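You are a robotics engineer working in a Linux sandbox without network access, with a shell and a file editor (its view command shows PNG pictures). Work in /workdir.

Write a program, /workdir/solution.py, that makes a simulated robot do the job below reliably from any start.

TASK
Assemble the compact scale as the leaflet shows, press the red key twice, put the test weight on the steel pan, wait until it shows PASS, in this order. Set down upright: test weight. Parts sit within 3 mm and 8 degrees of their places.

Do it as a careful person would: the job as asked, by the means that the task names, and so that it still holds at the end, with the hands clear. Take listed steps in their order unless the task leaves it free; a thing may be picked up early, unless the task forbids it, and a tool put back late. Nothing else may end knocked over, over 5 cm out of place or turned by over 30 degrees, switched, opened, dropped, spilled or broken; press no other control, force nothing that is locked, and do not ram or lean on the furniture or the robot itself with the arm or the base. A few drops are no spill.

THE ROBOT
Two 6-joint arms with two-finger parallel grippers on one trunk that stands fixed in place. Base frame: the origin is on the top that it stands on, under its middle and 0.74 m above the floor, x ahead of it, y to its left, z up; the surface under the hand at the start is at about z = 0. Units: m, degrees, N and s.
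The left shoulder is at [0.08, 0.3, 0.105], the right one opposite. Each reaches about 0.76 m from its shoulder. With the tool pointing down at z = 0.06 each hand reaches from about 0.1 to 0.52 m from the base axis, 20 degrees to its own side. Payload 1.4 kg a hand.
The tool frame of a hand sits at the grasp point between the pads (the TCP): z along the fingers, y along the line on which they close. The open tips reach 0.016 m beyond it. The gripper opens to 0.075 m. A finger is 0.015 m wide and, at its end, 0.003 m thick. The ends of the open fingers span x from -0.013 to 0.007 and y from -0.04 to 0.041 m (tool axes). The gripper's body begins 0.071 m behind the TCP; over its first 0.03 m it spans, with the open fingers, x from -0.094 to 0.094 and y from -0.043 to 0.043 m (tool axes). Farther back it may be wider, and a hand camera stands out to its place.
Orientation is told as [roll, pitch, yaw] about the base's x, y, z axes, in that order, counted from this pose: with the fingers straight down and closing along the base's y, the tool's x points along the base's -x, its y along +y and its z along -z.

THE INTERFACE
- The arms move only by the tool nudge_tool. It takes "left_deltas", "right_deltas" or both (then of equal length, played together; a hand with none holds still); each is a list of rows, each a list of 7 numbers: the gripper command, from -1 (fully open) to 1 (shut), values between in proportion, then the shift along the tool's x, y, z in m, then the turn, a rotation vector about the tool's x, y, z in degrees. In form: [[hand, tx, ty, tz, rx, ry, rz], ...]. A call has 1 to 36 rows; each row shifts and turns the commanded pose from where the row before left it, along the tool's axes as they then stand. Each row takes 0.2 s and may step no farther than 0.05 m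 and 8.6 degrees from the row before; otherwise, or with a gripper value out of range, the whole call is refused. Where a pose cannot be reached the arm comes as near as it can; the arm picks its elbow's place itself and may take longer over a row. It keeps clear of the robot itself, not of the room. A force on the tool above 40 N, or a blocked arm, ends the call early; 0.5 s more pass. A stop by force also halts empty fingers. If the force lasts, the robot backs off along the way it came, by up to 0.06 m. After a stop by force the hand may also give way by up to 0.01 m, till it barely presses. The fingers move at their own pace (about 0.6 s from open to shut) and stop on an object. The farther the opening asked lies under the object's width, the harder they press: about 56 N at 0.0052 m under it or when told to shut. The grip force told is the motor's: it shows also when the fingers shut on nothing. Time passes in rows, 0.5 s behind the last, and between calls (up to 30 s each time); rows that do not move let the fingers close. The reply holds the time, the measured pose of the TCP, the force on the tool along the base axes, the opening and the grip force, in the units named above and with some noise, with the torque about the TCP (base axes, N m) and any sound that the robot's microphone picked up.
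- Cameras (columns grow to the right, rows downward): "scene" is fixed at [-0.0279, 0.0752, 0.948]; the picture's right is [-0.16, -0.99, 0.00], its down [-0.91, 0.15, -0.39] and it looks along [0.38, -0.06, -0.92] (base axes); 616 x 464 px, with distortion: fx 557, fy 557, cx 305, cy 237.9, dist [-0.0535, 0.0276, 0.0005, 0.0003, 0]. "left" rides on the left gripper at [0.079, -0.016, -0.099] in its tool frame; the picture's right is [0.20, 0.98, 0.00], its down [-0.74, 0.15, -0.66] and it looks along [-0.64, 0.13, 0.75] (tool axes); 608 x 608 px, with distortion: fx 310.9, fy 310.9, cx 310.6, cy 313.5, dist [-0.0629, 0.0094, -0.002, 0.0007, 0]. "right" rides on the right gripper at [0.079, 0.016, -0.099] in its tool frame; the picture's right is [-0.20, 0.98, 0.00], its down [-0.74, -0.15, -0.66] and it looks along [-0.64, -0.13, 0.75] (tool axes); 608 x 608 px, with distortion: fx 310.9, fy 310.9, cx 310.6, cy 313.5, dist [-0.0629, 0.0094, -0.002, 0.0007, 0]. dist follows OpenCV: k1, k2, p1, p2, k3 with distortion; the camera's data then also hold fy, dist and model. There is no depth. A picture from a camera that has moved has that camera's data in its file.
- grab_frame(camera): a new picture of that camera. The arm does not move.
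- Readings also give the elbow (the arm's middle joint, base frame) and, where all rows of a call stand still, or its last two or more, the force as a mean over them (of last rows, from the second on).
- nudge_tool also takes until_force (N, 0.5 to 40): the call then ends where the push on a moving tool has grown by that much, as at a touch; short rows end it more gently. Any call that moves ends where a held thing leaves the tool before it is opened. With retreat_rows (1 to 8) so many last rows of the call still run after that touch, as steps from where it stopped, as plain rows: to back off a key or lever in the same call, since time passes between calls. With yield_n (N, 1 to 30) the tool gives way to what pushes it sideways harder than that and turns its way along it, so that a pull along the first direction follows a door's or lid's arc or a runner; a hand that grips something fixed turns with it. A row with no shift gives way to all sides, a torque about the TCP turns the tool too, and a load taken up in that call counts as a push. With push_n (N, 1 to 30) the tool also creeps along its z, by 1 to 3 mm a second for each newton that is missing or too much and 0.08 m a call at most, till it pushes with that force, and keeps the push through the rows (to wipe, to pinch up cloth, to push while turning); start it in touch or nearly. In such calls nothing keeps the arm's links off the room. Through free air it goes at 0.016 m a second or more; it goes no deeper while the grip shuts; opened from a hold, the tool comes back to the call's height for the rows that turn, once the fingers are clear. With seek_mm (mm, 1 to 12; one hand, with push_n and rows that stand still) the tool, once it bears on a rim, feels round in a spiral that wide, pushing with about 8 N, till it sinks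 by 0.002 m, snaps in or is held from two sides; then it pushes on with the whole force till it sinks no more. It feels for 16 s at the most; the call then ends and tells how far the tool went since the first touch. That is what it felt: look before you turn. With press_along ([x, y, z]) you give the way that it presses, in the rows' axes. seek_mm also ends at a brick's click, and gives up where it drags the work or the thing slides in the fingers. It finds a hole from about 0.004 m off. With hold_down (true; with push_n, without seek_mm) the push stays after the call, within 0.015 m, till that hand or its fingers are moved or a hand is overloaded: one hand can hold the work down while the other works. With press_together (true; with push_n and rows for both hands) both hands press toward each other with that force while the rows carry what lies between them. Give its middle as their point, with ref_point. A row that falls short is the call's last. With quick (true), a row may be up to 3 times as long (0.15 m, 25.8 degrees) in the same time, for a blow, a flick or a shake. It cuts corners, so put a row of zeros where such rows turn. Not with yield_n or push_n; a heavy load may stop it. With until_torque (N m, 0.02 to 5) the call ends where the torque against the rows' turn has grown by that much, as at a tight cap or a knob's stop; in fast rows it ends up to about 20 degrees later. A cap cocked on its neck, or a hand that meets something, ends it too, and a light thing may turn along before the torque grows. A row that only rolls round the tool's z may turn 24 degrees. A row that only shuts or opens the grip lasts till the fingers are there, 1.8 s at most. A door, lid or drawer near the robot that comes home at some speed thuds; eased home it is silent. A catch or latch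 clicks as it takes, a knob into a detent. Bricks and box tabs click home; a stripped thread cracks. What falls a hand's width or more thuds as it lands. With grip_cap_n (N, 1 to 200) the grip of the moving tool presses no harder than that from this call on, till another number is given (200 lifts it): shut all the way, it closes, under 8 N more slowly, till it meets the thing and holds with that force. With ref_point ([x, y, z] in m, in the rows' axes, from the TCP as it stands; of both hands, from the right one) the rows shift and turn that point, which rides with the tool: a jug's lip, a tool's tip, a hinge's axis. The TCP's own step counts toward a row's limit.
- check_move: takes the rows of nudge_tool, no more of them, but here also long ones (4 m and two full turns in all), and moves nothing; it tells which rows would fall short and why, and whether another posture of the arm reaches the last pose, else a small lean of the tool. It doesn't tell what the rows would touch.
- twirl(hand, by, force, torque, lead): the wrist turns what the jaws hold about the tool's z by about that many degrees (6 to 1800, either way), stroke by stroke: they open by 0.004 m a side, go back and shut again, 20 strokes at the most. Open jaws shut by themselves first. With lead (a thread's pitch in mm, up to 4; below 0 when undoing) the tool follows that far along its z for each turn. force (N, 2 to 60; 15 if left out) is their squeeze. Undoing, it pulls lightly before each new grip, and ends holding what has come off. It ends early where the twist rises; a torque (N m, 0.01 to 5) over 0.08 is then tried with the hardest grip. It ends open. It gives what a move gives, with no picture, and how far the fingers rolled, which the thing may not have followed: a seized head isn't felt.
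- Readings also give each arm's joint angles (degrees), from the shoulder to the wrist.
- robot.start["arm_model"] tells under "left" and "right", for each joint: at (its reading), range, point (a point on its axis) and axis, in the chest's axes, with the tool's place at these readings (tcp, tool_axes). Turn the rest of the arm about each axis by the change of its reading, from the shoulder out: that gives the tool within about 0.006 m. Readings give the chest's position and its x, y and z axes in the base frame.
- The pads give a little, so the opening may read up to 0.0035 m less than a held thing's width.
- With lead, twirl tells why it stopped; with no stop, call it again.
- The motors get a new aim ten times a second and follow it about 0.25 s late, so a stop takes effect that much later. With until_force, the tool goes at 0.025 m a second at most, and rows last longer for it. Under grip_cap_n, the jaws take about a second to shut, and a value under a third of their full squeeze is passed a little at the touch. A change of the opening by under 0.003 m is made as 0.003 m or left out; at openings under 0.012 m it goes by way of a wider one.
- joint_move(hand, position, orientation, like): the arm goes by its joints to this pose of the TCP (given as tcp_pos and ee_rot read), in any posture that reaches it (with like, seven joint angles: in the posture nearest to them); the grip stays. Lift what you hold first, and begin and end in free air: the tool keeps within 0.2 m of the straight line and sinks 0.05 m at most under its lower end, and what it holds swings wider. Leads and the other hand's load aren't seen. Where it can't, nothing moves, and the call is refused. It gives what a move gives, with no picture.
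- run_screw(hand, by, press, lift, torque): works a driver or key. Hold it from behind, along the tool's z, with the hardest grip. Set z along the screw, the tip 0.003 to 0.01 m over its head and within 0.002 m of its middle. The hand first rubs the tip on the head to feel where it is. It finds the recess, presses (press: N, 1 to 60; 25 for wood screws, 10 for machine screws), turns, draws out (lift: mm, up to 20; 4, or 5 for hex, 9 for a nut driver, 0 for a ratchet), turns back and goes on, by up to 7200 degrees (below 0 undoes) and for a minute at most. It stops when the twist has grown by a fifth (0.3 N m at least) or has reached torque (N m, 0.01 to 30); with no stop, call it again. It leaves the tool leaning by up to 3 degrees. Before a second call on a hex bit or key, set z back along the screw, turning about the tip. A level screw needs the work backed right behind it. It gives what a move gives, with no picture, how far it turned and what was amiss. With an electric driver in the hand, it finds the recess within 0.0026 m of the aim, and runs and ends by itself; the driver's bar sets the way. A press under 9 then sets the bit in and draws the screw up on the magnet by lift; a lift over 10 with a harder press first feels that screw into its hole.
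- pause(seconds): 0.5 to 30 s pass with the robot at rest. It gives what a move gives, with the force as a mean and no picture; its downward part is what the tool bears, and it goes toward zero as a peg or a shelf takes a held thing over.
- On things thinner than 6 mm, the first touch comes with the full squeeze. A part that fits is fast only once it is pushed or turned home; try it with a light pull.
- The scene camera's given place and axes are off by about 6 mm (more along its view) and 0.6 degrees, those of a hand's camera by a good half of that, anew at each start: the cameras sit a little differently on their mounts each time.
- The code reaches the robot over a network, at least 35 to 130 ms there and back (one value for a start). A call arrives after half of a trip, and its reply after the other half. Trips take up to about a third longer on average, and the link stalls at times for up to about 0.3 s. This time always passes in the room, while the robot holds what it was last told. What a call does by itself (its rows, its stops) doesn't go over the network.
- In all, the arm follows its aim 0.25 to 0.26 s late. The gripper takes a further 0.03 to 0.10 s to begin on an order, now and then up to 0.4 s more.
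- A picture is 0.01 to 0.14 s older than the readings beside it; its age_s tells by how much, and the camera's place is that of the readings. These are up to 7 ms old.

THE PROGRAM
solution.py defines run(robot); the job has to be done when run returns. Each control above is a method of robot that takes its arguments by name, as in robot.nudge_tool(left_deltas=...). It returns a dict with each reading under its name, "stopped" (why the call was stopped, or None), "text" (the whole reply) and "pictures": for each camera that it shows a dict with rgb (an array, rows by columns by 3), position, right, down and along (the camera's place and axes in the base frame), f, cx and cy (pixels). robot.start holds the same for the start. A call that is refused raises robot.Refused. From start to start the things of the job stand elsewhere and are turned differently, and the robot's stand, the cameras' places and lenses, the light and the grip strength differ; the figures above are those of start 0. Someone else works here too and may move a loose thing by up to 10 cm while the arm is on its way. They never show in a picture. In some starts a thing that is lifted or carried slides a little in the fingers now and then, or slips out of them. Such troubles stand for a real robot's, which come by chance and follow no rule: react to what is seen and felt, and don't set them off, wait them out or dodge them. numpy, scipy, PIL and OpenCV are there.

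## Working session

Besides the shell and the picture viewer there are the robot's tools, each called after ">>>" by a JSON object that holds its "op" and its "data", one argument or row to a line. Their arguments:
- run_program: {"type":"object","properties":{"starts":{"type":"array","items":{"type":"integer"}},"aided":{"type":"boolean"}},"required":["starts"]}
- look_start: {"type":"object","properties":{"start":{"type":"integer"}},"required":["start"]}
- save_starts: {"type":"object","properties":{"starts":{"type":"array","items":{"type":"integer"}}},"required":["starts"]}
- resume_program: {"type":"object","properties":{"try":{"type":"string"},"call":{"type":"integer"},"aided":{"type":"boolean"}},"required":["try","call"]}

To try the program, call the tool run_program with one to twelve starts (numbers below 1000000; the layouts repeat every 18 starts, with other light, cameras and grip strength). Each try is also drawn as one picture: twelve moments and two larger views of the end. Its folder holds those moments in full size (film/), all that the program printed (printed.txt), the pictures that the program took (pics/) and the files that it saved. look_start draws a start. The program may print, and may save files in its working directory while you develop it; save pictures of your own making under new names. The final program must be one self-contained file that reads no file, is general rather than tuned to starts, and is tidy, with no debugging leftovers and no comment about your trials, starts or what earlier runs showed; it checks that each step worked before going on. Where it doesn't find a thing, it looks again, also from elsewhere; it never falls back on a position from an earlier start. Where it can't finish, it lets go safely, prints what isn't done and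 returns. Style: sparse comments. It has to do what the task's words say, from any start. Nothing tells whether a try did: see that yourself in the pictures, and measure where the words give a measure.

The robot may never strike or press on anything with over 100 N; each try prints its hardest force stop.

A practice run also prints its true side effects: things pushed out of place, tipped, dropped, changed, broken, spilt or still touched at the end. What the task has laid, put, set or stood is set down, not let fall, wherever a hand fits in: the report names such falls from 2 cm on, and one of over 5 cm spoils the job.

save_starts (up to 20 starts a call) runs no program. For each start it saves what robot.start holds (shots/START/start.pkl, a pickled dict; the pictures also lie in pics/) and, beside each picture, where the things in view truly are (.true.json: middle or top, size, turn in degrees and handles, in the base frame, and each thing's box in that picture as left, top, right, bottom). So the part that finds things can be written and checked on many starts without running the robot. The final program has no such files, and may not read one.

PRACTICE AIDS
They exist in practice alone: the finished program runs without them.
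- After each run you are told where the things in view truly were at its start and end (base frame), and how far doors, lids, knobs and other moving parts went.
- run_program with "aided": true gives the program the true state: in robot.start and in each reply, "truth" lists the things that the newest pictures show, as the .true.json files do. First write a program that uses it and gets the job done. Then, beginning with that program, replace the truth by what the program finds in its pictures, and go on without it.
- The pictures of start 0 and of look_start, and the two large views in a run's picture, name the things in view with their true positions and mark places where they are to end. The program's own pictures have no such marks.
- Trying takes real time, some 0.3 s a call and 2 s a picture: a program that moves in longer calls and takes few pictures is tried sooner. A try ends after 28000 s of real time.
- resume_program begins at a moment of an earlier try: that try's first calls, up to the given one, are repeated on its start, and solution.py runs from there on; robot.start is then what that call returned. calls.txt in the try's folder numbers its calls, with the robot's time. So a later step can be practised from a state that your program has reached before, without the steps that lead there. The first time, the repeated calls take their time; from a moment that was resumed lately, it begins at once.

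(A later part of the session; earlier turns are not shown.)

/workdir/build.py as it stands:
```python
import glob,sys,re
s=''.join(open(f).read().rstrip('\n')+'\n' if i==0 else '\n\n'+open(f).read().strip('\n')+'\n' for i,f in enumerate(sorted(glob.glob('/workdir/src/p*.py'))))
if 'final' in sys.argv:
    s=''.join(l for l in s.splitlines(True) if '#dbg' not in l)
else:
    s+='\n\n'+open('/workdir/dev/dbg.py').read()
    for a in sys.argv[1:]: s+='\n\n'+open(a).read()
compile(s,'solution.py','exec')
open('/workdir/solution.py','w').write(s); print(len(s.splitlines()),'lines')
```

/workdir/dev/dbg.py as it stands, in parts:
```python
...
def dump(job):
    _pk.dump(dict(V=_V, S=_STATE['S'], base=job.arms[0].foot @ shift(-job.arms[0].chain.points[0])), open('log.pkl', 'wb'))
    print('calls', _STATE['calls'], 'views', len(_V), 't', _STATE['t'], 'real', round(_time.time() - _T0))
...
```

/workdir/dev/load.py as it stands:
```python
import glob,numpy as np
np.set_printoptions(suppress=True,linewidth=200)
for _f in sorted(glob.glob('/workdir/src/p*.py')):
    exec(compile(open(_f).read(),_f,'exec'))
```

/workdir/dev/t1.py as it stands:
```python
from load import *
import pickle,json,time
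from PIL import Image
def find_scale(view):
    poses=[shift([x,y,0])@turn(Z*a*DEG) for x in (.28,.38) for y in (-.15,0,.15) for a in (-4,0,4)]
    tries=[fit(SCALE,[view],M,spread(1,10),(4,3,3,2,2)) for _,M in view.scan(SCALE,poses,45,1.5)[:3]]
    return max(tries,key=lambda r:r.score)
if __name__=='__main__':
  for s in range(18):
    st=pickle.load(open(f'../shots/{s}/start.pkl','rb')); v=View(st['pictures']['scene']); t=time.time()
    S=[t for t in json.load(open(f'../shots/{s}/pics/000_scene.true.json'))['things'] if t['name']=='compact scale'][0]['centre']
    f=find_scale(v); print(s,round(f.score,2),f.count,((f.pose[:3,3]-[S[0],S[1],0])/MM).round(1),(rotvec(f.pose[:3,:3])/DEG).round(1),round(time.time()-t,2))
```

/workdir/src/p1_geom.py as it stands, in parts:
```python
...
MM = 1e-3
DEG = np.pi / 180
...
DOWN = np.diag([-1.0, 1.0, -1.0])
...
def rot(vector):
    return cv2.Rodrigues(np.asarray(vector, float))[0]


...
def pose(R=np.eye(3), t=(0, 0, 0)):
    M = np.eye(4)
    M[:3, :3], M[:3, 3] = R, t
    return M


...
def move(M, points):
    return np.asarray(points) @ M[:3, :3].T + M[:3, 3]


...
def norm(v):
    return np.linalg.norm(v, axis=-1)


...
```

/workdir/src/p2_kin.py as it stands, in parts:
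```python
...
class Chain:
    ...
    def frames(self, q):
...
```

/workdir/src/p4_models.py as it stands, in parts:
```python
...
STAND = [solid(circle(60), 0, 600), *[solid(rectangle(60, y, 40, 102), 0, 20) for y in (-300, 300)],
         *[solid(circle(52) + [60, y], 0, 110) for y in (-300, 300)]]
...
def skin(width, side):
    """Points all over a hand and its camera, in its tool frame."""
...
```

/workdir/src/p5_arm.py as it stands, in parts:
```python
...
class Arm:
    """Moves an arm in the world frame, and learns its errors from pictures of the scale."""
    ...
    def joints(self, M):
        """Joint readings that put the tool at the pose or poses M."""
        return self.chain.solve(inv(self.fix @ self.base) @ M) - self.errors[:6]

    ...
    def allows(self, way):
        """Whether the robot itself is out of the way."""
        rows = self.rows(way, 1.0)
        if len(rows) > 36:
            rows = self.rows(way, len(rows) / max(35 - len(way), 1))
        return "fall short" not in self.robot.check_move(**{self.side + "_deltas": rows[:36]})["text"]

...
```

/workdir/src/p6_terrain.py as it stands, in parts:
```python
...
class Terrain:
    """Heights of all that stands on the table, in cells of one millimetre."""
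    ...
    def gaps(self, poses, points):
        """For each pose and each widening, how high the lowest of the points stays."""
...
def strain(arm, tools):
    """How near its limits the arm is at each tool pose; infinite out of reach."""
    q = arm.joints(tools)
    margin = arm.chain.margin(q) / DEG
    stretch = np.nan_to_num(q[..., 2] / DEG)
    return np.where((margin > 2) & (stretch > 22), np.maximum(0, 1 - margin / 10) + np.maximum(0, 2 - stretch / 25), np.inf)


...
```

```bash
cd /workdir; sed -n 11,175p runs/014_start8/log.txt | cut -c1-150; tail -25 runs/014_start2/log.txt | cut -c1-150
```

```text
c63 v19 found battery 0.82 err[-0.4 -0.1 0.3] tilt 0
c63 v19 found battery 0.79 err[-0.4 0.4 0.4] tilt 32
c63 v19 found pan guard 0.93 err[0.5 -0.2 0.5] tilt 0
c63 v19 found dust seal 0.90 err[-0.5 0.1 0.4] tilt 34
c63 v19 found pan support 0.82 err[0.0 0.0 1.7] tilt 0
c63 v19 found battery cover 0.96 err[0.1 0.3 1.0] tilt 0
c63 v19 found steel pan 1.00 err[0.2 0.1 -0.7] tilt 0
c63 v19 found bubble level 0.79 err[0.1 0.0 -0.1] tilt 0
c63 v19 found test weight 0.66 err[-0.0 -0.2 1.7] tilt 0
c71 v21 inspect battery 0.78 174 [0.1 0.2 -0.2] err[-0.3 0.2 0.0] tilt 0
c71 v21 inspect battery 0.56 72 [0.6 2.8 -2.7] err[0.2 3.2 -2.3] tilt 32
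c71 v21 inspect battery cover 1.00 35 [-0.3 0.1 -0.8] err[-0.2 0.4 0.1] tilt 0
c71 v21 inspect bubble level 0.99 111 [-0.3 0.4 -0.0] err[-0.2 0.4 -0.1] tilt 0
c71 v21 PLAN battery left 1.02 False 0.01 [79.5 0.0 37.0] [-0.0 -0.1 -1.0]
c73 v21    align [-0.0 -1.1 10.7] [-0.2 0.3 0.2]
c74 v21    align [-0.7 -1.5 -0.8] [0.3 0.3 0.1]
c75 v21    align [-0.1 0.1 0.4] [0.0 -0.1 -0.1]
c76 v22 hover True 0.70 78 [-0.4 -0.2 -0.2] [-0.3 0.4 0.2]
c78 v22 down [-0.0 -0.0 -0.2 0.7 0.1 -0.6]
c79 v22 shut 12.80 14.00 37.50
c81 v23 held True 0.77 0.56 36 [-0.0 0.6 -0.2 -0.2 -0.2 0.0] err[-0.6 -0.4 -0.1] tilt 1
c81 v23 put 79.52
c83 v23    align [2.0 -1.8 11.2] [0.8 1.1 -0.2]
c84 v23 !! nudge_tool None [('left hand out of reach, approached as far as the arm can', 'row 2 (row 2: joint 4 at its end (1 is at the shoulder); sho
c84 v23 SAYS ['left hand out of reach, approached as far as the arm can: row 2 (row 2: joint 4 at its end (1 is at the shoulder); short by 0.004 m and
c84 v23    align [1.0 -2.8 10.9] [0.7 1.1 -0.4]
c85 v23 !! nudge_tool None [('left hand out of reach, approached as far as the arm can', 'row 5 (row 5: joint 4 at its end (1 is at the shoulder); sho
c85 v23 SAYS ['left hand out of reach, approached as far as the arm can: row 5 (row 5: joint 4 at its end (1 is at the shoulder); short by 0.004 m and
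c85 v23    align [1.4 -2.2 4.2] [0.7 1.7 -0.2]
c86 v23    align [1.3 -1.0 2.4] [0.6 1.8 0.2]
c87 v23 !! nudge_tool None [('left hand out of reach, approached as far as the arm can', 'row 6 (row 6: joint 4 at its end (1 is at the shoulder); sho
c87 v23 SAYS ['left hand out of reach, approached as far as the arm can: row 6 (row 6: joint 4 at its end (1 is at the shoulder); short by 0.003 m and
c88 v24 held False 0.56 0.48 31 [-0.0 0.5 -0.2 -0.2 -0.0 -0.0] err[-0.8 0.0 0.2] tilt 93
c88 v24 off [1.7 -2.0 2.6] [0.8 0.0 -0.4]
c88 v24    align [1.7 -1.9 3.0] [0.8 1.7 -0.4]
c89 v24 !! nudge_tool None [('left hand out of reach, approached as far as the arm can', 'row 4 (row 4: joint 4 at its end (1 is at the shoulder); sho
c89 v24 SAYS ['left hand out of reach, approached as far as the arm can: row 4 (row 4: joint 4 at its end (1 is at the shoulder); short by 0.003 m and
c89 v24    align [2.3 -2.9 3.5] [0.3 1.5 -0.3]
c90 v24 !! nudge_tool None [('left hand out of reach, approached as far as the arm can', 'row 5 (row 5: joint 4 at its end (1 is at the shoulder); sho
c90 v24 SAYS ['left hand out of reach, approached as far as the arm can: row 5 (row 5: joint 4 at its end (1 is at the shoulder); short by 0.003 m and
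c90 v24    align [2.4 -2.9 1.3] [0.6 1.7 -0.3]
c91 v24 !! nudge_tool None [('left hand out of reach, approached as far as the arm can', 'row 4 (row 4: joint 4 at its end (1 is at the shoulder); sho
c91 v24 SAYS ['left hand out of reach, approached as far as the arm can: row 4 (row 4: joint 4 at its end (1 is at the shoulder); short by 0.003 m and
c91 v24    align [1.4 -1.6 -0.5] [0.6 1.8 0.1]
c93 v25 held False 0.48 0.52 34 [-0.0 0.3 -0.1 -0.1 0.0 -0.0] err[-1.0 0.1 0.5] tilt 93
c93 v25 off [1.5 -1.9 -3.1] [1.1 0.0 -0.4]
c93 v25    align [1.4 -1.8 -2.6] [1.1 1.9 -0.3]
c94 v25    align [1.3 -2.9 -0.2] [0.7 1.7 -0.2]
c95 v25    align [0.9 -1.6 3.4] [0.1 1.7 -0.0]
c96 v25    align [1.0 -1.7 3.1] [0.2 1.7 0.1]
c97 v25 !! nudge_tool None [('left hand out of reach, approached as far as the arm can', 'row 3 (row 3: joint 4 at its end (1 is at the shoulder); sho
c97 v25 SAYS ['left hand out of reach, approached as far as the arm can: row 3 (row 3: joint 4 at its end (1 is at the shoulder); short by 0.003 m and
c98 v26 held False 0.56 0.48 31 [-0.0 0.1 -0.2 0.1 0.0 0.0] err[-0.5 0.1 0.7] tilt 93
c98 v26 off [1.0 -1.9 3.1] [0.4 0.0 -0.1]
c98 v26    align [0.9 -1.9 3.5] [0.4 1.6 -0.1]
c99 v26    align [1.3 -2.2 3.0] [0.5 1.7 0.1]
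c100 v26    align [0.9 -1.6 3.3] [0.1 1.6 -0.0]
c101 v26 !! nudge_tool None [('left hand out of reach, approached as far as the arm can', 'row 4 (row 4: joint 4 at its end (1 is at the shoulder); sh
c101 v26 SAYS ['left hand out of reach, approached as far as the arm can: row 4 (row 4: joint 4 at its end (1 is at the shoulder); short by 0.003 m an
c101 v26    align [0.9 -1.6 3.4] [0.1 1.6 -0.0]
c102 v26 !! nudge_tool None [('left hand out of reach, approached as far as the arm can', 'row 5 (row 5: joint 4 at its end (1 is at the shoulder); sh
c102 v26 SAYS ['left hand out of reach, approached as far as the arm can: row 5 (row 5: joint 4 at its end (1 is at the shoulder); short by 0.004 m an
c103 v27 held False 0.57 0.45 29 [-0.0 -0.0 -0.1 0.1 0.1 0.0] err[-1.3 -0.3 0.3] tilt 93
c103 v27 off [1.2 -2.3 1.8] [0.4 0.0 -0.1]
c103 v27    align [1.2 -2.3 2.1] [0.4 1.6 -0.1]
c104 v27 !! nudge_tool None [('left hand out of reach, approached as far as the arm can', 'row 5 (row 5: joint 4 at its end (1 is at the shoulder); sh
c104 v27 SAYS ['left hand out of reach, approached as far as the arm can: row 5 (row 5: joint 4 at its end (1 is at the shoulder); short by 0.003 m an
c104 v27    align [2.4 -2.1 -0.2] [0.7 1.7 -0.3]
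c105 v27    align [2.4 -1.8 -1.5] [0.9 1.8 -0.2]
c106 v27    align [1.4 -1.6 -0.3] [0.8 1.9 0.0]
c108 v28 held False 0.53 0.45 29 [-0.0 0.3 -0.1 -0.2 0.0 -0.0] err[-0.5 -0.3 0.6] tilt 93
c108 v28 off [2.0 -2.3 3.0] [0.3 0.0 -0.4]
c108 v28    align [1.9 -2.2 3.4] [0.3 1.4 -0.4]
c109 v28 !! nudge_tool None [('left hand out of reach, approached as far as the arm can', 'row 4 (row 4: joint 4 at its end (1 is at the shoulder); sh
c109 v28 SAYS ['left hand out of reach, approached as far as the arm can: row 4 (row 4: joint 4 at its end (1 is at the shoulder); short by 0.004 m an
c109 v28    align [1.7 -1.5 3.3] [0.4 1.5 -0.3]
c110 v28 !! nudge_tool None [('left hand out of reach, approached as far as the arm can', 'row 5 (row 5: joint 4 at its end (1 is at the shoulder); sh
c110 v28 SAYS ['left hand out of reach, approached as far as the arm can: row 5 (row 5: joint 4 at its end (1 is at the shoulder); short by 0.003 m an
c110 v28    align [3.1 -3.7 6.3] [-0.5 1.2 0.2]
c111 v28 !! nudge_tool None [('left hand out of reach, approached as far as the arm can', 'row 4 (row 4: joint 4 at its end (1 is at the shoulder); sh
c111 v28 SAYS ['left hand out of reach, approached as far as the arm can: row 4 (row 4: joint 4 at its end (1 is at the shoulder); short by 0.004 m an
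c111 v28    align [1.9 -4.7 1.9] [0.2 1.5 -0.0]
c113 v29 held False 0.45 0.51 33 [-0.0 -0.0 0.0 0.1 0.0 0.1] err[-1.2 0.3 0.6] tilt 93
c113 v29 off [0.3 -1.7 -1.9] [1.1 0.0 -0.1]
c114 v29 !! nudge_tool None [('left hand out of reach, approached as far as the arm can', 'row 4 (row 4: joint 4 at its end (1 is at the shoulder); sh
c114 v29 SAYS ['left hand out of reach, approached as far as the arm can: row 4 (row 4: joint 4 at its end (1 is at the shoulder); short by 0.006 m an
c114 v29 lowered [1.1 -3.4 75.0] [0.7 -0.0 -0.3] [0.2 1.7 0.2]
c115 v29 push 4 [1.4 -2.3 59.6] [3.1 0.0 0.1] [-0.2 0.4 -0.7] None
c116 v29 push 8 [1.1 -0.9 52.9] [4.1 0.0 0.3] [-0.8 0.4 6.9] None
c117 v29 push 14 [1.4 -1.0 50.4] [4.6 0.0 0.3] [-0.4 1.3 15.8] None
c118 v29 push 20 [1.3 -0.1 46.5] [5.8 0.0 0.5] [0.0 0.9 23.8] None
c119 v29 push 27 [1.5 -1.1 39.2] [7.0 0.0 -0.0] [-1.0 1.6 29.4] None
c121 v30 held False 0.50 0.55 36 [-0.0 -0.1 -0.0 0.1 0.0 0.0] err[-1.2 -1.6 -0.4] tilt 87
c129 v32 SEATED battery 0.20 [-0.3 -2.4 1.9] [1.9 0.0 0.4] err[-63.8 66.6 31.9] tilt 78
c146 v34 inspect battery 0.76 174 [-0.7 0.1 0.9] err[-1.1 0.4 1.4] tilt 32
c146 v34 PLAN battery left 2.88 False 0.01 [56.5 0.0 37.0] [-0.0 0.0 -1.0]
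c150 v34    align [-0.1 -1.4 13.0] [-0.3 -0.3 -0.4]
c151 v34    align [0.2 -0.8 -0.4] [-0.3 0.4 0.1]
c152 v35 hover True 0.74 81 [1.1 0.0 -0.2] [-1.1 -1.9 -0.0]
c152 v35    align [-1.1 -1.9 -0.0] [-0.2 -0.1 -0.6]
c153 v35    align [-0.2 0.4 0.6] [0.2 -0.2 -0.3]
c154 v36 hover True 0.73 81 [0.1 0.2 -0.1] [0.0 0.8 0.5]
c156 v36 down [0.1 -0.1 0.3 -0.5 -0.2 0.0]
c157 v36 shut 12.90 14.00 34.10
c159 v37 held True 1.00 0.56 35 [-0.0 0.0 -0.1 1.0 -0.3 0.4] err[-0.3 0.9 0.6] tilt 26
c159 v37 put 68.55
c160 v37 no way
c160 v37    align [-187.1 306.6 -58.6] [-100.3 53.6 88.8]
c168 v37    align [-0.3 -1.4 -2.4] [0.2 3.5 0.3]
c169 v37    align [3.8 -2.4 -0.1] [0.3 3.2 -0.0]
c170 v37    align [2.6 -3.6 2.7] [-0.0 3.1 -0.3]
c172 v38 held False 0.55 0.57 35 [-0.0 1.3 -0.0 -0.1 -0.2 0.2] err[-1.5 -1.7 0.1] tilt 68
c172 v38 off [2.0 -4.7 3.5] [-0.1 -0.0 -1.9]
c172 v38    align [1.9 -4.3 4.1] [-0.1 3.0 -1.9]
c173 v38 !! nudge_tool None [('left hand out of reach, approached as far as the arm can', 'row 8 (row 8: joint 4 at its end (1 is at the shoulder); sh
c173 v38 SAYS ['left hand out of reach, approached as far as the arm can: row 8 (row 8: joint 4 at its end (1 is at the shoulder); short by 0.003 m an
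c173 v38    align [1.5 -1.1 5.0] [-0.3 3.2 -0.9]
c174 v38 !! nudge_tool None [('left hand out of reach, approached as far as the arm can', 'row 6 (row 6: joint 4 at its end (1 is at the shoulder); sh
c174 v38 SAYS ['left hand out of reach, approached as far as the arm can: row 6 (row 6: joint 4 at its end (1 is at the shoulder); short by 0.003 m an
c174 v38    align [2.8 -3.8 4.7] [0.5 3.1 -0.4]
c175 v38 !! nudge_tool None [('left hand out of reach, approached as far as the arm can', 'row 6 (row 6: joint 4 at its end (1 is at the shoulder); sh
c175 v38 SAYS ['left hand out of reach, approached as far as the arm can: row 6 (row 6: joint 4 at its end (1 is at the shoulder); short by 0.003 m an
c175 v38    align [3.3 -5.2 5.6] [-0.3 2.9 -0.5]
c176 v38 !! nudge_tool None [('left hand out of reach, approached as far as the arm can', 'row 13 (row 13: joint 4 at its end (1 is at the shoulder); 
c176 v38 SAYS ['left hand out of reach, approached as far as the arm can: row 13 (row 13: joint 4 at its end (1 is at the shoulder); short by 0.004 m 
c177 v39 held False 0.55 0.61 37 [0.0 0.2 -0.0 -0.0 0.0 0.0] err[-1.2 -0.2 0.2] tilt 69
c177 v39 off [3.3 -5.2 4.6] [-0.7 -0.0 -0.6]
c177 v39    align [3.3 -5.1 5.2] [-0.7 2.9 -0.7]
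c178 v39 !! nudge_tool None [('left hand out of reach, approached as far as the arm can', 'row 12 (row 12: joint 4 at its end (1 is at the shoulder); 
c178 v39 SAYS ['left hand out of reach, approached as far as the arm can: row 12 (row 12: joint 4 at its end (1 is at the shoulder); short by 0.004 m 
c178 v39    align [3.3 -5.2 3.2] [-0.1 3.0 -0.7]
c179 v39 !! nudge_tool None [('left hand out of reach, approached as far as the arm can', 'row 7 (row 7: joint 4 at its end (1 is at the shoulder); sh
c179 v39 SAYS ['left hand out of reach, approached as far as the arm can: row 7 (row 7: joint 4 at its end (1 is at the shoulder); short by 0.003 m an
c179 v39    align [3.4 -6.0 2.9] [-0.1 3.0 -0.6]
c180 v39    align [2.6 -5.4 2.5] [-0.2 3.1 -0.2]
c182 v40 held True 0.60 0.55 34 [0.0 0.0 -0.1 -0.3 0.1 -0.1] err[0.3 0.4 0.7] tilt 68
c182 v40 off [2.8 -2.6 1.1] [0.6 -0.0 -0.5]
c182 v40    align [2.7 -2.5 1.8] [0.6 3.3 -0.5]
c183 v40 !! nudge_tool None [('left hand out of reach, approached as far as the arm can', 'row 8 (row 8: joint 4 at its end (1 is at the shoulder); sh
c183 v40 SAYS ['left hand out of reach, approached as far as the arm can: row 8 (row 8: joint 4 at its end (1 is at the shoulder); short by 0.003 m an
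c183 v40    align [2.6 -2.2 2.8] [0.1 3.3 -0.4]
c184 v40 !! nudge_tool None [('left hand out of reach, approached as far as the arm can', 'row 6 (row 6: joint 4 at its end (1 is at the shoulder); sh
c184 v40 SAYS ['left hand out of reach, approached as far as the arm can: row 6 (row 6: joint 4 at its end (1 is at the shoulder); short by 0.003 m an
c184 v40    align [2.9 -4.1 3.8] [0.7 3.2 -0.4]
c185 v40 !! nudge_tool None [('left hand out of reach, approached as far as the arm can', 'row 12 (row 12: joint 4 at its end (1 is at the shoulder); 
c185 v40 SAYS ['left hand out of reach, approached as far as the arm can: row 12 (row 12: joint 4 at its end (1 is at the shoulder); short by 0.004 m 
c185 v40    align [3.7 -6.1 2.3] [-0.2 3.1 -0.7]
c186 v40 !! nudge_tool None [('left hand out of reach, approached as far as the arm can', 'row 12 (row 12: joint 4 at its end (1 is at the shoulder); 
c186 v40 SAYS ['left hand out of reach, approached as far as the arm can: row 12 (row 12: joint 4 at its end (1 is at the shoulder); short by 0.003 m 
c187 v41 held True 0.60 0.58 36 [-0.0 0.0 -0.2 -0.1 0.0 -0.1] err[-0.1 0.0 0.7] tilt 68
c187 v41 off [4.4 -7.0 2.2] [-0.1 -0.0 -0.9]
c187 v41    align [4.3 -6.8 2.8] [-0.0 3.0 -0.9]
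c188 v41 !! nudge_tool None [('left hand out of reach, approached as far as the arm can', 'row 7 (row 7: joint 4 at its end (1 is at the shoulder); sh
c188 v41 SAYS ['left hand out of reach, approached as far as the arm can: row 7 (row 7: joint 4 at its end (1 is at the shoulder); short by 0.003 m an
c188 v41    align [3.7 -4.9 1.7] [-0.0 3.2 -0.4]
c189 v41    align [3.5 -5.3 2.3] [-0.2 3.2 -0.3]
c190 v41    align [2.3 -4.0 2.6] [-0.1 3.2 -0.3]
c192 v42 held True 0.61 0.58 36 [-0.0 -0.0 -0.0 0.1 0.0 -0.0] err[0.3 0.7 0.9] tilt 68
c192 v42 off [2.8 -2.3 4.4] [-0.3 -0.0 -0.3]
c192 v42    align [2.7 -2.3 5.0] [-0.3 3.1 -0.3]
c193 v42 !! nudge_tool None [('left hand out of reach, approached as far as the arm can', 'row 5 (row 5: joint 4 at its end (1 is at the shoulder); sh
c193 v42 SAYS ['left hand out of reach, approached as far as the arm can: row 5 (row 5: joint 4 at its end (1 is at the shoulder); short by 0.003 m an
c193 v42    align [2.7 -2.2 4.6] [-0.2 3.2 -0.3]
c194 v42 !! nudge_tool None [('left hand out of reach, approached as far as the arm can', 'row 7 (row 7: joint 4 at its end (1 is at the shoulder); sh
c194 v42 SAYS ['left hand out of reach, approached as far as the arm can: row 7 (row 7: joint 4 at its end (1 is at the shoulder); short by 0.003 m an
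c3 v0 cal left True 0.98
c6 v1 cal left True 0.96
c10 v2 cal left True 0.93
c13 v3 cal left True 0.97
c16 v4 cal left True 0.95
c36 v10 cal right True 0.91
c39 v11 cal right True 0.95
c42 v12 cal right True 0.96
c45 v13 cal right True 0.94
c48 v14 cal right True 0.88
c63 v19 found battery 0.75 err[-0.6 -0.1 1.0] tilt 2
c63 v19 found battery 0.70 err[-0.3 0.9 -0.2] tilt 63
c63 v19 found pan guard 0.88 err[0.2 -0.1 0.7] tilt 0
c63 v19 found dust seal 0.89 err[-0.1 0.3 -0.6] tilt 0
c63 v19 found pan support 0.84 err[-0.1 -0.4 1.0] tilt 0
c63 v19 found battery cover 0.98 err[-0.2 0.6 1.2] tilt 0
c63 v19 found steel pan 1.00 err[0.0 0.3 -0.1] tilt 0
c63 v19 found bubble level 0.89 err[-0.1 0.7 0.2] tilt 0
c63 v19 found test weight 0.57 err[0.0 -0.1 0.7] tilt 0
c69 v21 inspect battery 0.77 170 [0.0 0.0 0.2] err[-0.6 -0.1 1.2] tilt 2
c69 v21 PLAN battery right 0.89 False 0.01 [79.5 0.0 37.0] [0.0 0.0 -1.0]
c69 v21 PLAN battery right 1.04 False 0.01 [79.5 0.0 37.0] [0.1 -0.1 -1.0]
c69 v21 PLAN battery right 1.69 False 0.01 [79.5 0.0 37.0] [0.2 -0.3 -1.0]
c69 v21 PLAN battery right 3.42 False 0.01 [79.5 0.0 37.0] [0.3 -0.3 -0.9]
```

View /workdir/runs/014_start8/film.png

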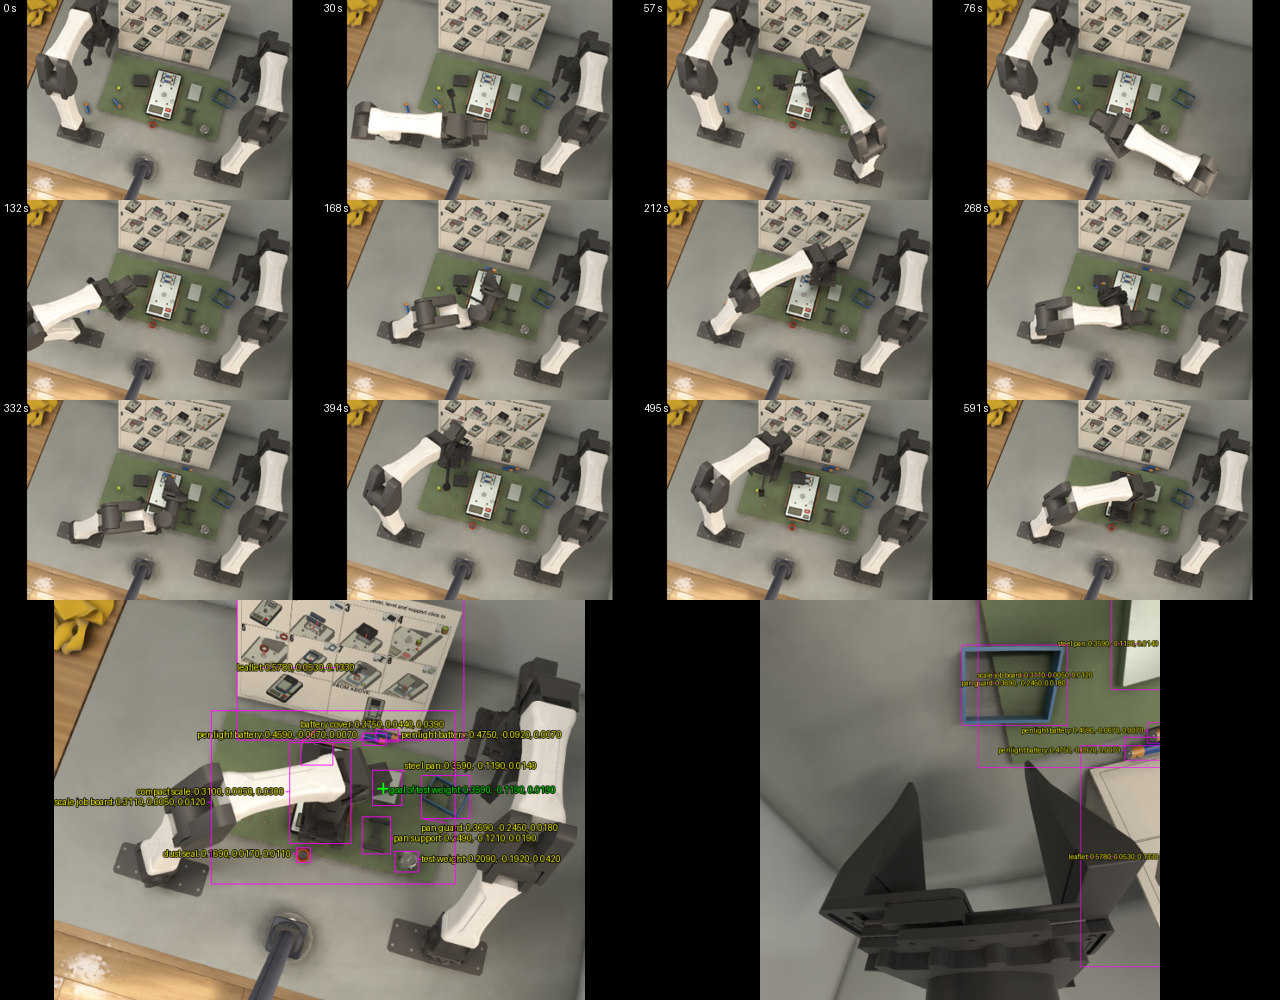

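```bash
cd /workdir; cat > dev/e_self.py <<'E'
def run(robot):
    import pickle
    out=[]; a=Arm(robot,'right',np.eye(4)); T=Terrain(STAND); rng=np.random.default_rng(1); n=0
    while n<420:
        p=[rng.uniform(.1,.24),rng.uniform(-.36,.1),rng.uniform(.02,.1)]
        M=pose(rot(np.r_[rng.normal(0,14,2),0]*DEG)@rot(Z*rng.uniform(0,360)*DEG)@DOWN,p)
        if not np.isfinite(strain(a,M[None])[0]) or T.gaps(M[None],skin(.04,'right'))[0,0]<0: continue
        n+=1; q=a.joints(M); a.opening=.04
        rows=a.rows([q],1.0)
        t=robot.check_move(right_deltas=rows[:36])['text']; out.append((M,q,len(rows),t))
    pickle.dump(out,open('o.pkl','wb'))
E
python3 build.py dev/e_self.py
```

```text
1401 lines
```

>>> {"op": "run_program", "data": {
  "starts": [2],
  "aided": true
}}

```text
start 2: the program ran to its end; ended at 57 s after 420 calls; force stops 0; side effects: none; picture: runs/015_start2/film.png
truly, at the start (base frame, m): dust seal middle [0.358, 0.211, 0.014], turned 103.0 degrees; steel pan middle [0.413, -0.173, 0.014], turned -90.0 degrees; pan guard middle [0.464, -0.296, 0.018], turned -134.0 degrees; penlight battery middle [0.177, -0.016, 0.007], turned 143.0 degrees; penlight battery middle [0.268, 0.26, 0.007], turned 34.0 degrees; battery cover middle [0.392, 0.133, 0.018], turned -165.0 degrees; bubble level middle [0.224, 0.145, 0.008], turned -81.0 degrees; pan support middle [0.247, -0.277, 0.016], turned 144.0 degrees; red key middle [0.305, -0.082, 0.031], slid to -0.0 (shut 0.0, open 0.002); test weight middle [0.335, -0.286, 0.042], turned -171.0 degrees; steel pan top [0.413, -0.173, 0.019], turned -90.0 degrees; compact scale middle [0.368, -0.048, 0.03], turned -90.0 degrees; grey key middle [0.282, -0.082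, 0.031], slid to -0.0 (shut 0.0, open 0.002); scale job board middle [0.368, -0.048, 0.012], turned -90.0 degrees; leaflet middle [0.628, -0.048, 0.133], turned -90.0 degrees; duster middle [0.618, 0.652, 0.021], its own corners [[0.557, 0.625, 0.001], [0.523, 0.701, 0.004], [0.632, 0.601, 0.042], [0.673, 0.568, 0.001]], 21% lying open
truly, at the end (base frame, m): dust seal middle [0.358, 0.211, 0.014], turned 103.0 degrees; steel pan middle [0.413, -0.173, 0.014], turned -90.0 degrees; pan guard middle [0.464, -0.296, 0.018], turned -134.0 degrees; penlight battery middle [0.177, -0.016, 0.007], turned 143.0 degrees; penlight battery middle [0.268, 0.26, 0.007], turned 34.0 degrees; battery cover middle [0.392, 0.133, 0.018], turned -165.0 degrees; bubble level middle [0.224, 0.145, 0.008], turned -81.0 degrees; pan support middle [0.247, -0.277, 0.016], turned 144.0 degrees; red key middle [0.305, -0.082, 0.031], slid to -0.0 (shut 0.0, open 0.002); test weight middle [0.335, -0.286, 0.042], turned -171.0 degrees; steel pan top [0.413, -0.173, 0.019], turned -90.0 degrees; compact scale middle [0.368, -0.048, 0.03], turned -90.0 degrees; grey key middle [0.282, -0.082, 0.031], slid to -0.0 (shut 0.0, open 0.002); scale job board middle [0.368, -0.048, 0.012], turned -90.0 degrees; leaflet middle [0.628, -0.048, 0.133], turned -90.0 degrees; duster middle [0.618, 0.652, 0.021], its own corners [[0.557, 0.625, 0.001], [0.523, 0.701, 0.004], [0.632, 0.601, 0.042], [0.673, 0.568, 0.001]], 21% lying open
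truly, parts that move: red key slides from 0 (shut) to 2 (open) mm: -0 at the start, -0 to -0 on the way, -0 at the end; grey key slides from 0 (shut) to 2 (open) mm: -0 at the start, -0 to -0 on the way, -0 at the end
```

```bash
cd /workdir/dev; cat > a_self.py <<'E'
from dv import *
import re,collections
o=pickle.load(open(glob.glob('../runs/015*/o.pkl')[0],'rb'))
bad=[r for r in o if 'fall short' in r[3]]; print(len(o),len(bad))
print(collections.Counter(re.sub(r'[-\d.]+','#',r[3])[:200] for r in bad).most_common(6))
P=skin(.04,'right')
def d(r): 
    w=move(r[0],P); k=norm(w[:,:2]).argmin(); return norm(w[k,:2])/MM,w[k,2]/MM,P[k]/MM
for r in sorted(bad,key=lambda r:-d(r)[0])[:25]: print((r[0][:3,3]/MM).round(),(r[1]/DEG).round(),np.round(d(r)[:2]),d(r)[2].round(),r[2],r[3][:90])
print('good nearest',[ (round(d(r)[0]),round(d(r)[1])) for r in sorted([r for r in o if 'fall short' not in r[3]],key=lambda r:d(r)[0])[:20]])
E
python3 a_self.py
```

```text
420 67
[("right hand would fall short: row # (row #: the arm would meet the robot's body; short by # m and # degrees; no clear posture reaches the last pose from here; it does with the tool turned by [#, #, #] ", 33), ("right hand would fall short: row #, # (row #: the arm would meet the robot's body; short by # m and # degrees; no clear posture reaches the last pose from here; it does with the tool turned by [#, #, ", 18), ("right hand would fall short: row # (row #: the arm would meet the robot's body; short by # m and # degrees; no clear posture reaches the last pose from here)", 7), ("right hand would fall short: row #, # (row #: the arm would meet the robot's body; short by # m and # degrees; no clear posture reaches the last pose from here)", 5), ("right hand would fall short: row #, #, # (row #: the arm would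 meet the robot's body; short by # m and # degrees; no clear posture reaches the last pose from here)", 3), ("right hand would fall short: row #, #, # (row #: the arm would meet the robot's body; short by # m and # degrees; no clear posture reaches the last pose from here; it does with the tool turned by [#, ", 1)]
[ 139. -356.   42.] [-76. -19. 146.  70.  80.  53.] [350. 119.] [ 10. -56. -70.] 22 right hand would fall short: row 21, 22 (row 21: the arm would meet the robot's body; shor
[ 114. -358.   98.] [-38. -14. 130.  86.  87. -31.] [339. 229.] [  86.   48. -102.] 10 right hand would fall short: row 10 (row 10: the arm would meet the robot's body; short by
[ 172. -359.   52.] [-24. -34. 144.  72. 107. 103.] [328. 135.] [ 10. -56. -92.] 22 right hand would fall short: row 22 (row 22: the arm would meet the robot's body; short by
[ 192. -335.   67.] [-34. -22. 137.  66.  67. -31.] [328. 160.] [  86.   48. -102.] 11 right hand would fall short: row 11 (row 11: the arm would meet the robot's body; short by
[ 152. -347.   67.] [-25. -30. 139.  70.  84. -28.] [318. 167.] [  86.   48. -102.] 12 right hand would fall short: row 12 (row 12: the arm would meet the robot's body; short by
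[ 156. -307.   65.] [-31. -28. 141.  72.  66. -35.] [308. 163.] [  86.   48. -102.] 12 right hand would fall short: row 11, 12 (row 11: the arm would meet the robot's body; shor
[ 153. -353.   72.] [-57. -26. 139.  71.  67. -22.] [292. 172.] [ 109.   39. -102.] 11 right hand would fall short: row 10, 11 (row 10: the arm would meet the robot's body; shor
[ 213. -321.   49.] [-35. -20. 141.  56.  65.  -1.] [287. 152.] [ 109.   39. -102.] 12 right hand would fall short: row 12 (row 12: the arm would meet the robot's body; short by
[ 161. -349.   39.] [ -7. -18. 142.  62. 102.  -2.] [285. 170.] [ 109.   39. -130.] 12 right hand would fall short: row 11, 12 (row 11: the arm would meet the robot's body; shor
[ 205. -301.   58.] [-36. -48. 153.  62.  75.  78.] [284. 200.] [ 109.   -7. -130.] 19 right hand would fall short: row 18, 19 (row 18: the arm would meet the robot's body; shor
[ 166. -261.   41.] [  3. -12. 139.  66.  71. -31.] [283.  35.] [-1. 22. 16.] 11 right hand would fall short: row 11 (row 11: the arm would meet the robot's body; short by
[ 170. -343.   60.] [-22. -17. 135.  68.  91.   4.] [281. 171.] [ 109.   39. -102.] 11 right hand would fall short: row 11 (row 11: the arm would meet the robot's body; short by
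[ 209. -305.   37.] [  11.  -31.  146.   64.   87. -109.] [276. 111.] [-97.  25. -70.] 21 right hand would fall short: row 21 (row 21: the arm would meet the robot's body; short by
[ 150. -293.   62.] [ -2. -30. 141.  70.  84.  -9.] [273. 170.] [  86.   48. -102.] 12 right hand would fall short: row 11, 12 (row 11: the arm would meet the robot's body; shor
[ 155. -343.   76.] [-30. -28. 137.  71.  86.   1.] [270. 180.] [ 109.   39. -102.] 11 right hand would fall short: row 11 (row 11: the arm would meet the robot's body; short by
[ 165. -340.   45.] [ 11. -19. 143.  69.  98. -57.] [269. 118.] [-97.  56. -92.] 12 right hand would fall short: row 12 (row 12: the arm would meet the robot's body; short by
[ 196. -262.   68.] [ 18. -32. 139.  61.  86. -23.] [269. 166.] [-43.  56. -92.] 12 right hand would fall short: row 12 (row 12: the arm would meet the robot's body; short by
[ 173. -324.   82.] [  -3.  -41.  140.   80.   82. -101.] [267. 161.] [-97.  56. -70.] 17 right hand would fall short: row 17 (row 17: the arm would meet the robot's body; short by
[ 140. -355.   29.] [-58. -37. 152.  60.  83.  23.] [263. 156.] [ 118.   16. -130.] 14 right hand would fall short: row 14 (row 14: the arm would meet the robot's body; short by
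[ 136. -338.   68.] [  8. -14. 139.  76. 109.   8.] [260. 193.] [  86.   48. -130.] 11 right hand would fall short: row 10, 11 (row 10: the arm would meet the robot's body; shor
[ 135. -314.   58.] [ -5. -37. 144.  71.  92.  -0.] [258. 184.] [  86.   48. -130.] 12 right hand would fall short: row 10, 11, 12 (row 10: the arm would meet the robot's body; 
[ 164. -269.   60.] [-10. -21. 140.  77.  88.  79.] [250. 169.] [ 109.   -7. -102.] 16 right hand would fall short: row 16 (row 16: the arm would meet the robot's body; short by
[ 135. -262.   95.] [ 10. -44. 138.  77.  79. -11.] [249. 169.] [ 10.  56. -70.] 12 right hand would fall short: row 11, 12 (row 11: the arm would meet the robot's body; shor
[ 147. -325.   71.] [-25. -26. 138.  76.  96.  46.] [247. 171.] [ 118.   16. -102.] 12 right hand would fall short: row 12 (row 12: the arm would meet the robot's body; short by
[ 187. -245.   45.] [ 11. -33. 146.  69.  94. 108.] [233. 167.] [ 109.   -7. -130.] 18 right hand would fall short: row 18 (row 18: the arm would meet the robot's body; short by
good nearest [(61, 256), (62, 151), (64, 120), (64, 169), (64, 101), (65, 129), (67, 200), (67, 147), (67, 181), (67, 129), (68, 198), (68, 278), (69, 143), (70, 141), (72, 150), (73, 148), (73, 101), (73, 219), (74, 117), (74, 180)]
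```

```bash
cd /workdir/dev; cat > a_self.py <<'E'
from dv import *
o=pickle.load(open(glob.glob('../runs/015*/o.pkl')[0],'rb'))
class R: pass
r=R(); r.start=pickle.load(open('../shots/2/start.pkl','rb')); a=Arm(r,'right',np.eye(4))
P=skin(.04,'right'); bad=np.array(['fall short' in r[3] for r in o])
def seg(w,A,B):
    t=np.clip((w-A)@(B-A)/((B-A)@(B-A)),0,1); return norm(w-A-t[:,None]*(B-A)).min()
F=[]
for M,q,n,t in o:
    w=move(M,P); _,pts,_=a.chain.frames(q)
    F.append([norm(w[:,:2]-pts[0,:2]).min()/MM,seg(w,pts[1],pts[2])/MM,seg(w,pts[0]*[1,1,0],pts[1])/MM,q[2]/DEG,norm(w[:,:2]).min()/MM,seg(w,pts[2],pts[3])/MM])
F=np.array(F)
for k,n in enumerate(('axis','upper','base','J3','post','fore')): print(n,'bad',np.percentile(F[bad,k],[0,10,50,90,100]).round(),'good',np.percentile(F[~bad,k],[0,2,10,50,90,100]).round())
print(F[bad][np.argsort(-F[bad,1])[:12]].round()); print(F[~bad][np.argsort(F[~bad,1])[:12]].round())
E
python3 a_self.py
```

```text
axis bad [ 3.  6. 33. 65. 76.] good [  9.  32.  55. 127. 274. 338.]
upper bad [ 2.  7. 37. 55. 75.] good [ 22.  37.  52. 111. 200. 232.]
base bad [22. 34. 45. 58. 75.] good [ 37.  47.  65. 122. 257. 320.]
J3 bad [130. 136. 142. 149. 161.] good [ 51.  72.  89. 125. 142. 161.]
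post bad [ 65. 116. 206. 289. 350.] good [ 61.  67.  83. 154. 287. 395.]
fore bad [27. 38. 45. 53. 61.] good [19. 32. 37. 47. 57. 65.]
[[ 66.  75.  75. 159. 102.  37.]
 [ 56.  60.  60. 139. 150.  48.]
 [ 53.  58.  58. 146. 119.  50.]
 [ 69.  58.  58. 146. 106.  49.]
 [ 76.  57.  57. 142. 156.  49.]
 [ 67.  56.  56. 139. 213.  41.]
 [ 40.  56.  56. 139. 122.  39.]
 [ 50.  55.  55. 138. 137.  47.]
 [ 70.  55.  55. 146. 276.  53.]
 [ 70.  54.  54. 140. 250.  42.]
 [ 66.  53.  53. 144. 328.  41.]
 [ 56.  53.  56. 136. 103.  39.]]
[[ 32.  22.  59. 129. 216.  38.]
 [ 31.  24.  77. 131. 287.  46.]
 [  9.  25.  79. 133. 265.  43.]
 [ 36.  26.  78. 131. 299.  43.]
 [ 48.  31.  51. 135. 299.  53.]
 [ 21.  31.  47. 135. 286.  54.]
 [ 39.  35.  40. 138. 113.  27.]
 [ 44.  37.  37. 138. 212.  57.]
 [ 38.  37.  54. 142. 228.  49.]
 [ 37.  37.  72. 135. 338.  48.]
 [ 50.  39.  39. 138. 115.  60.]
 [ 48.  39.  64. 132. 294.  44.]]
```

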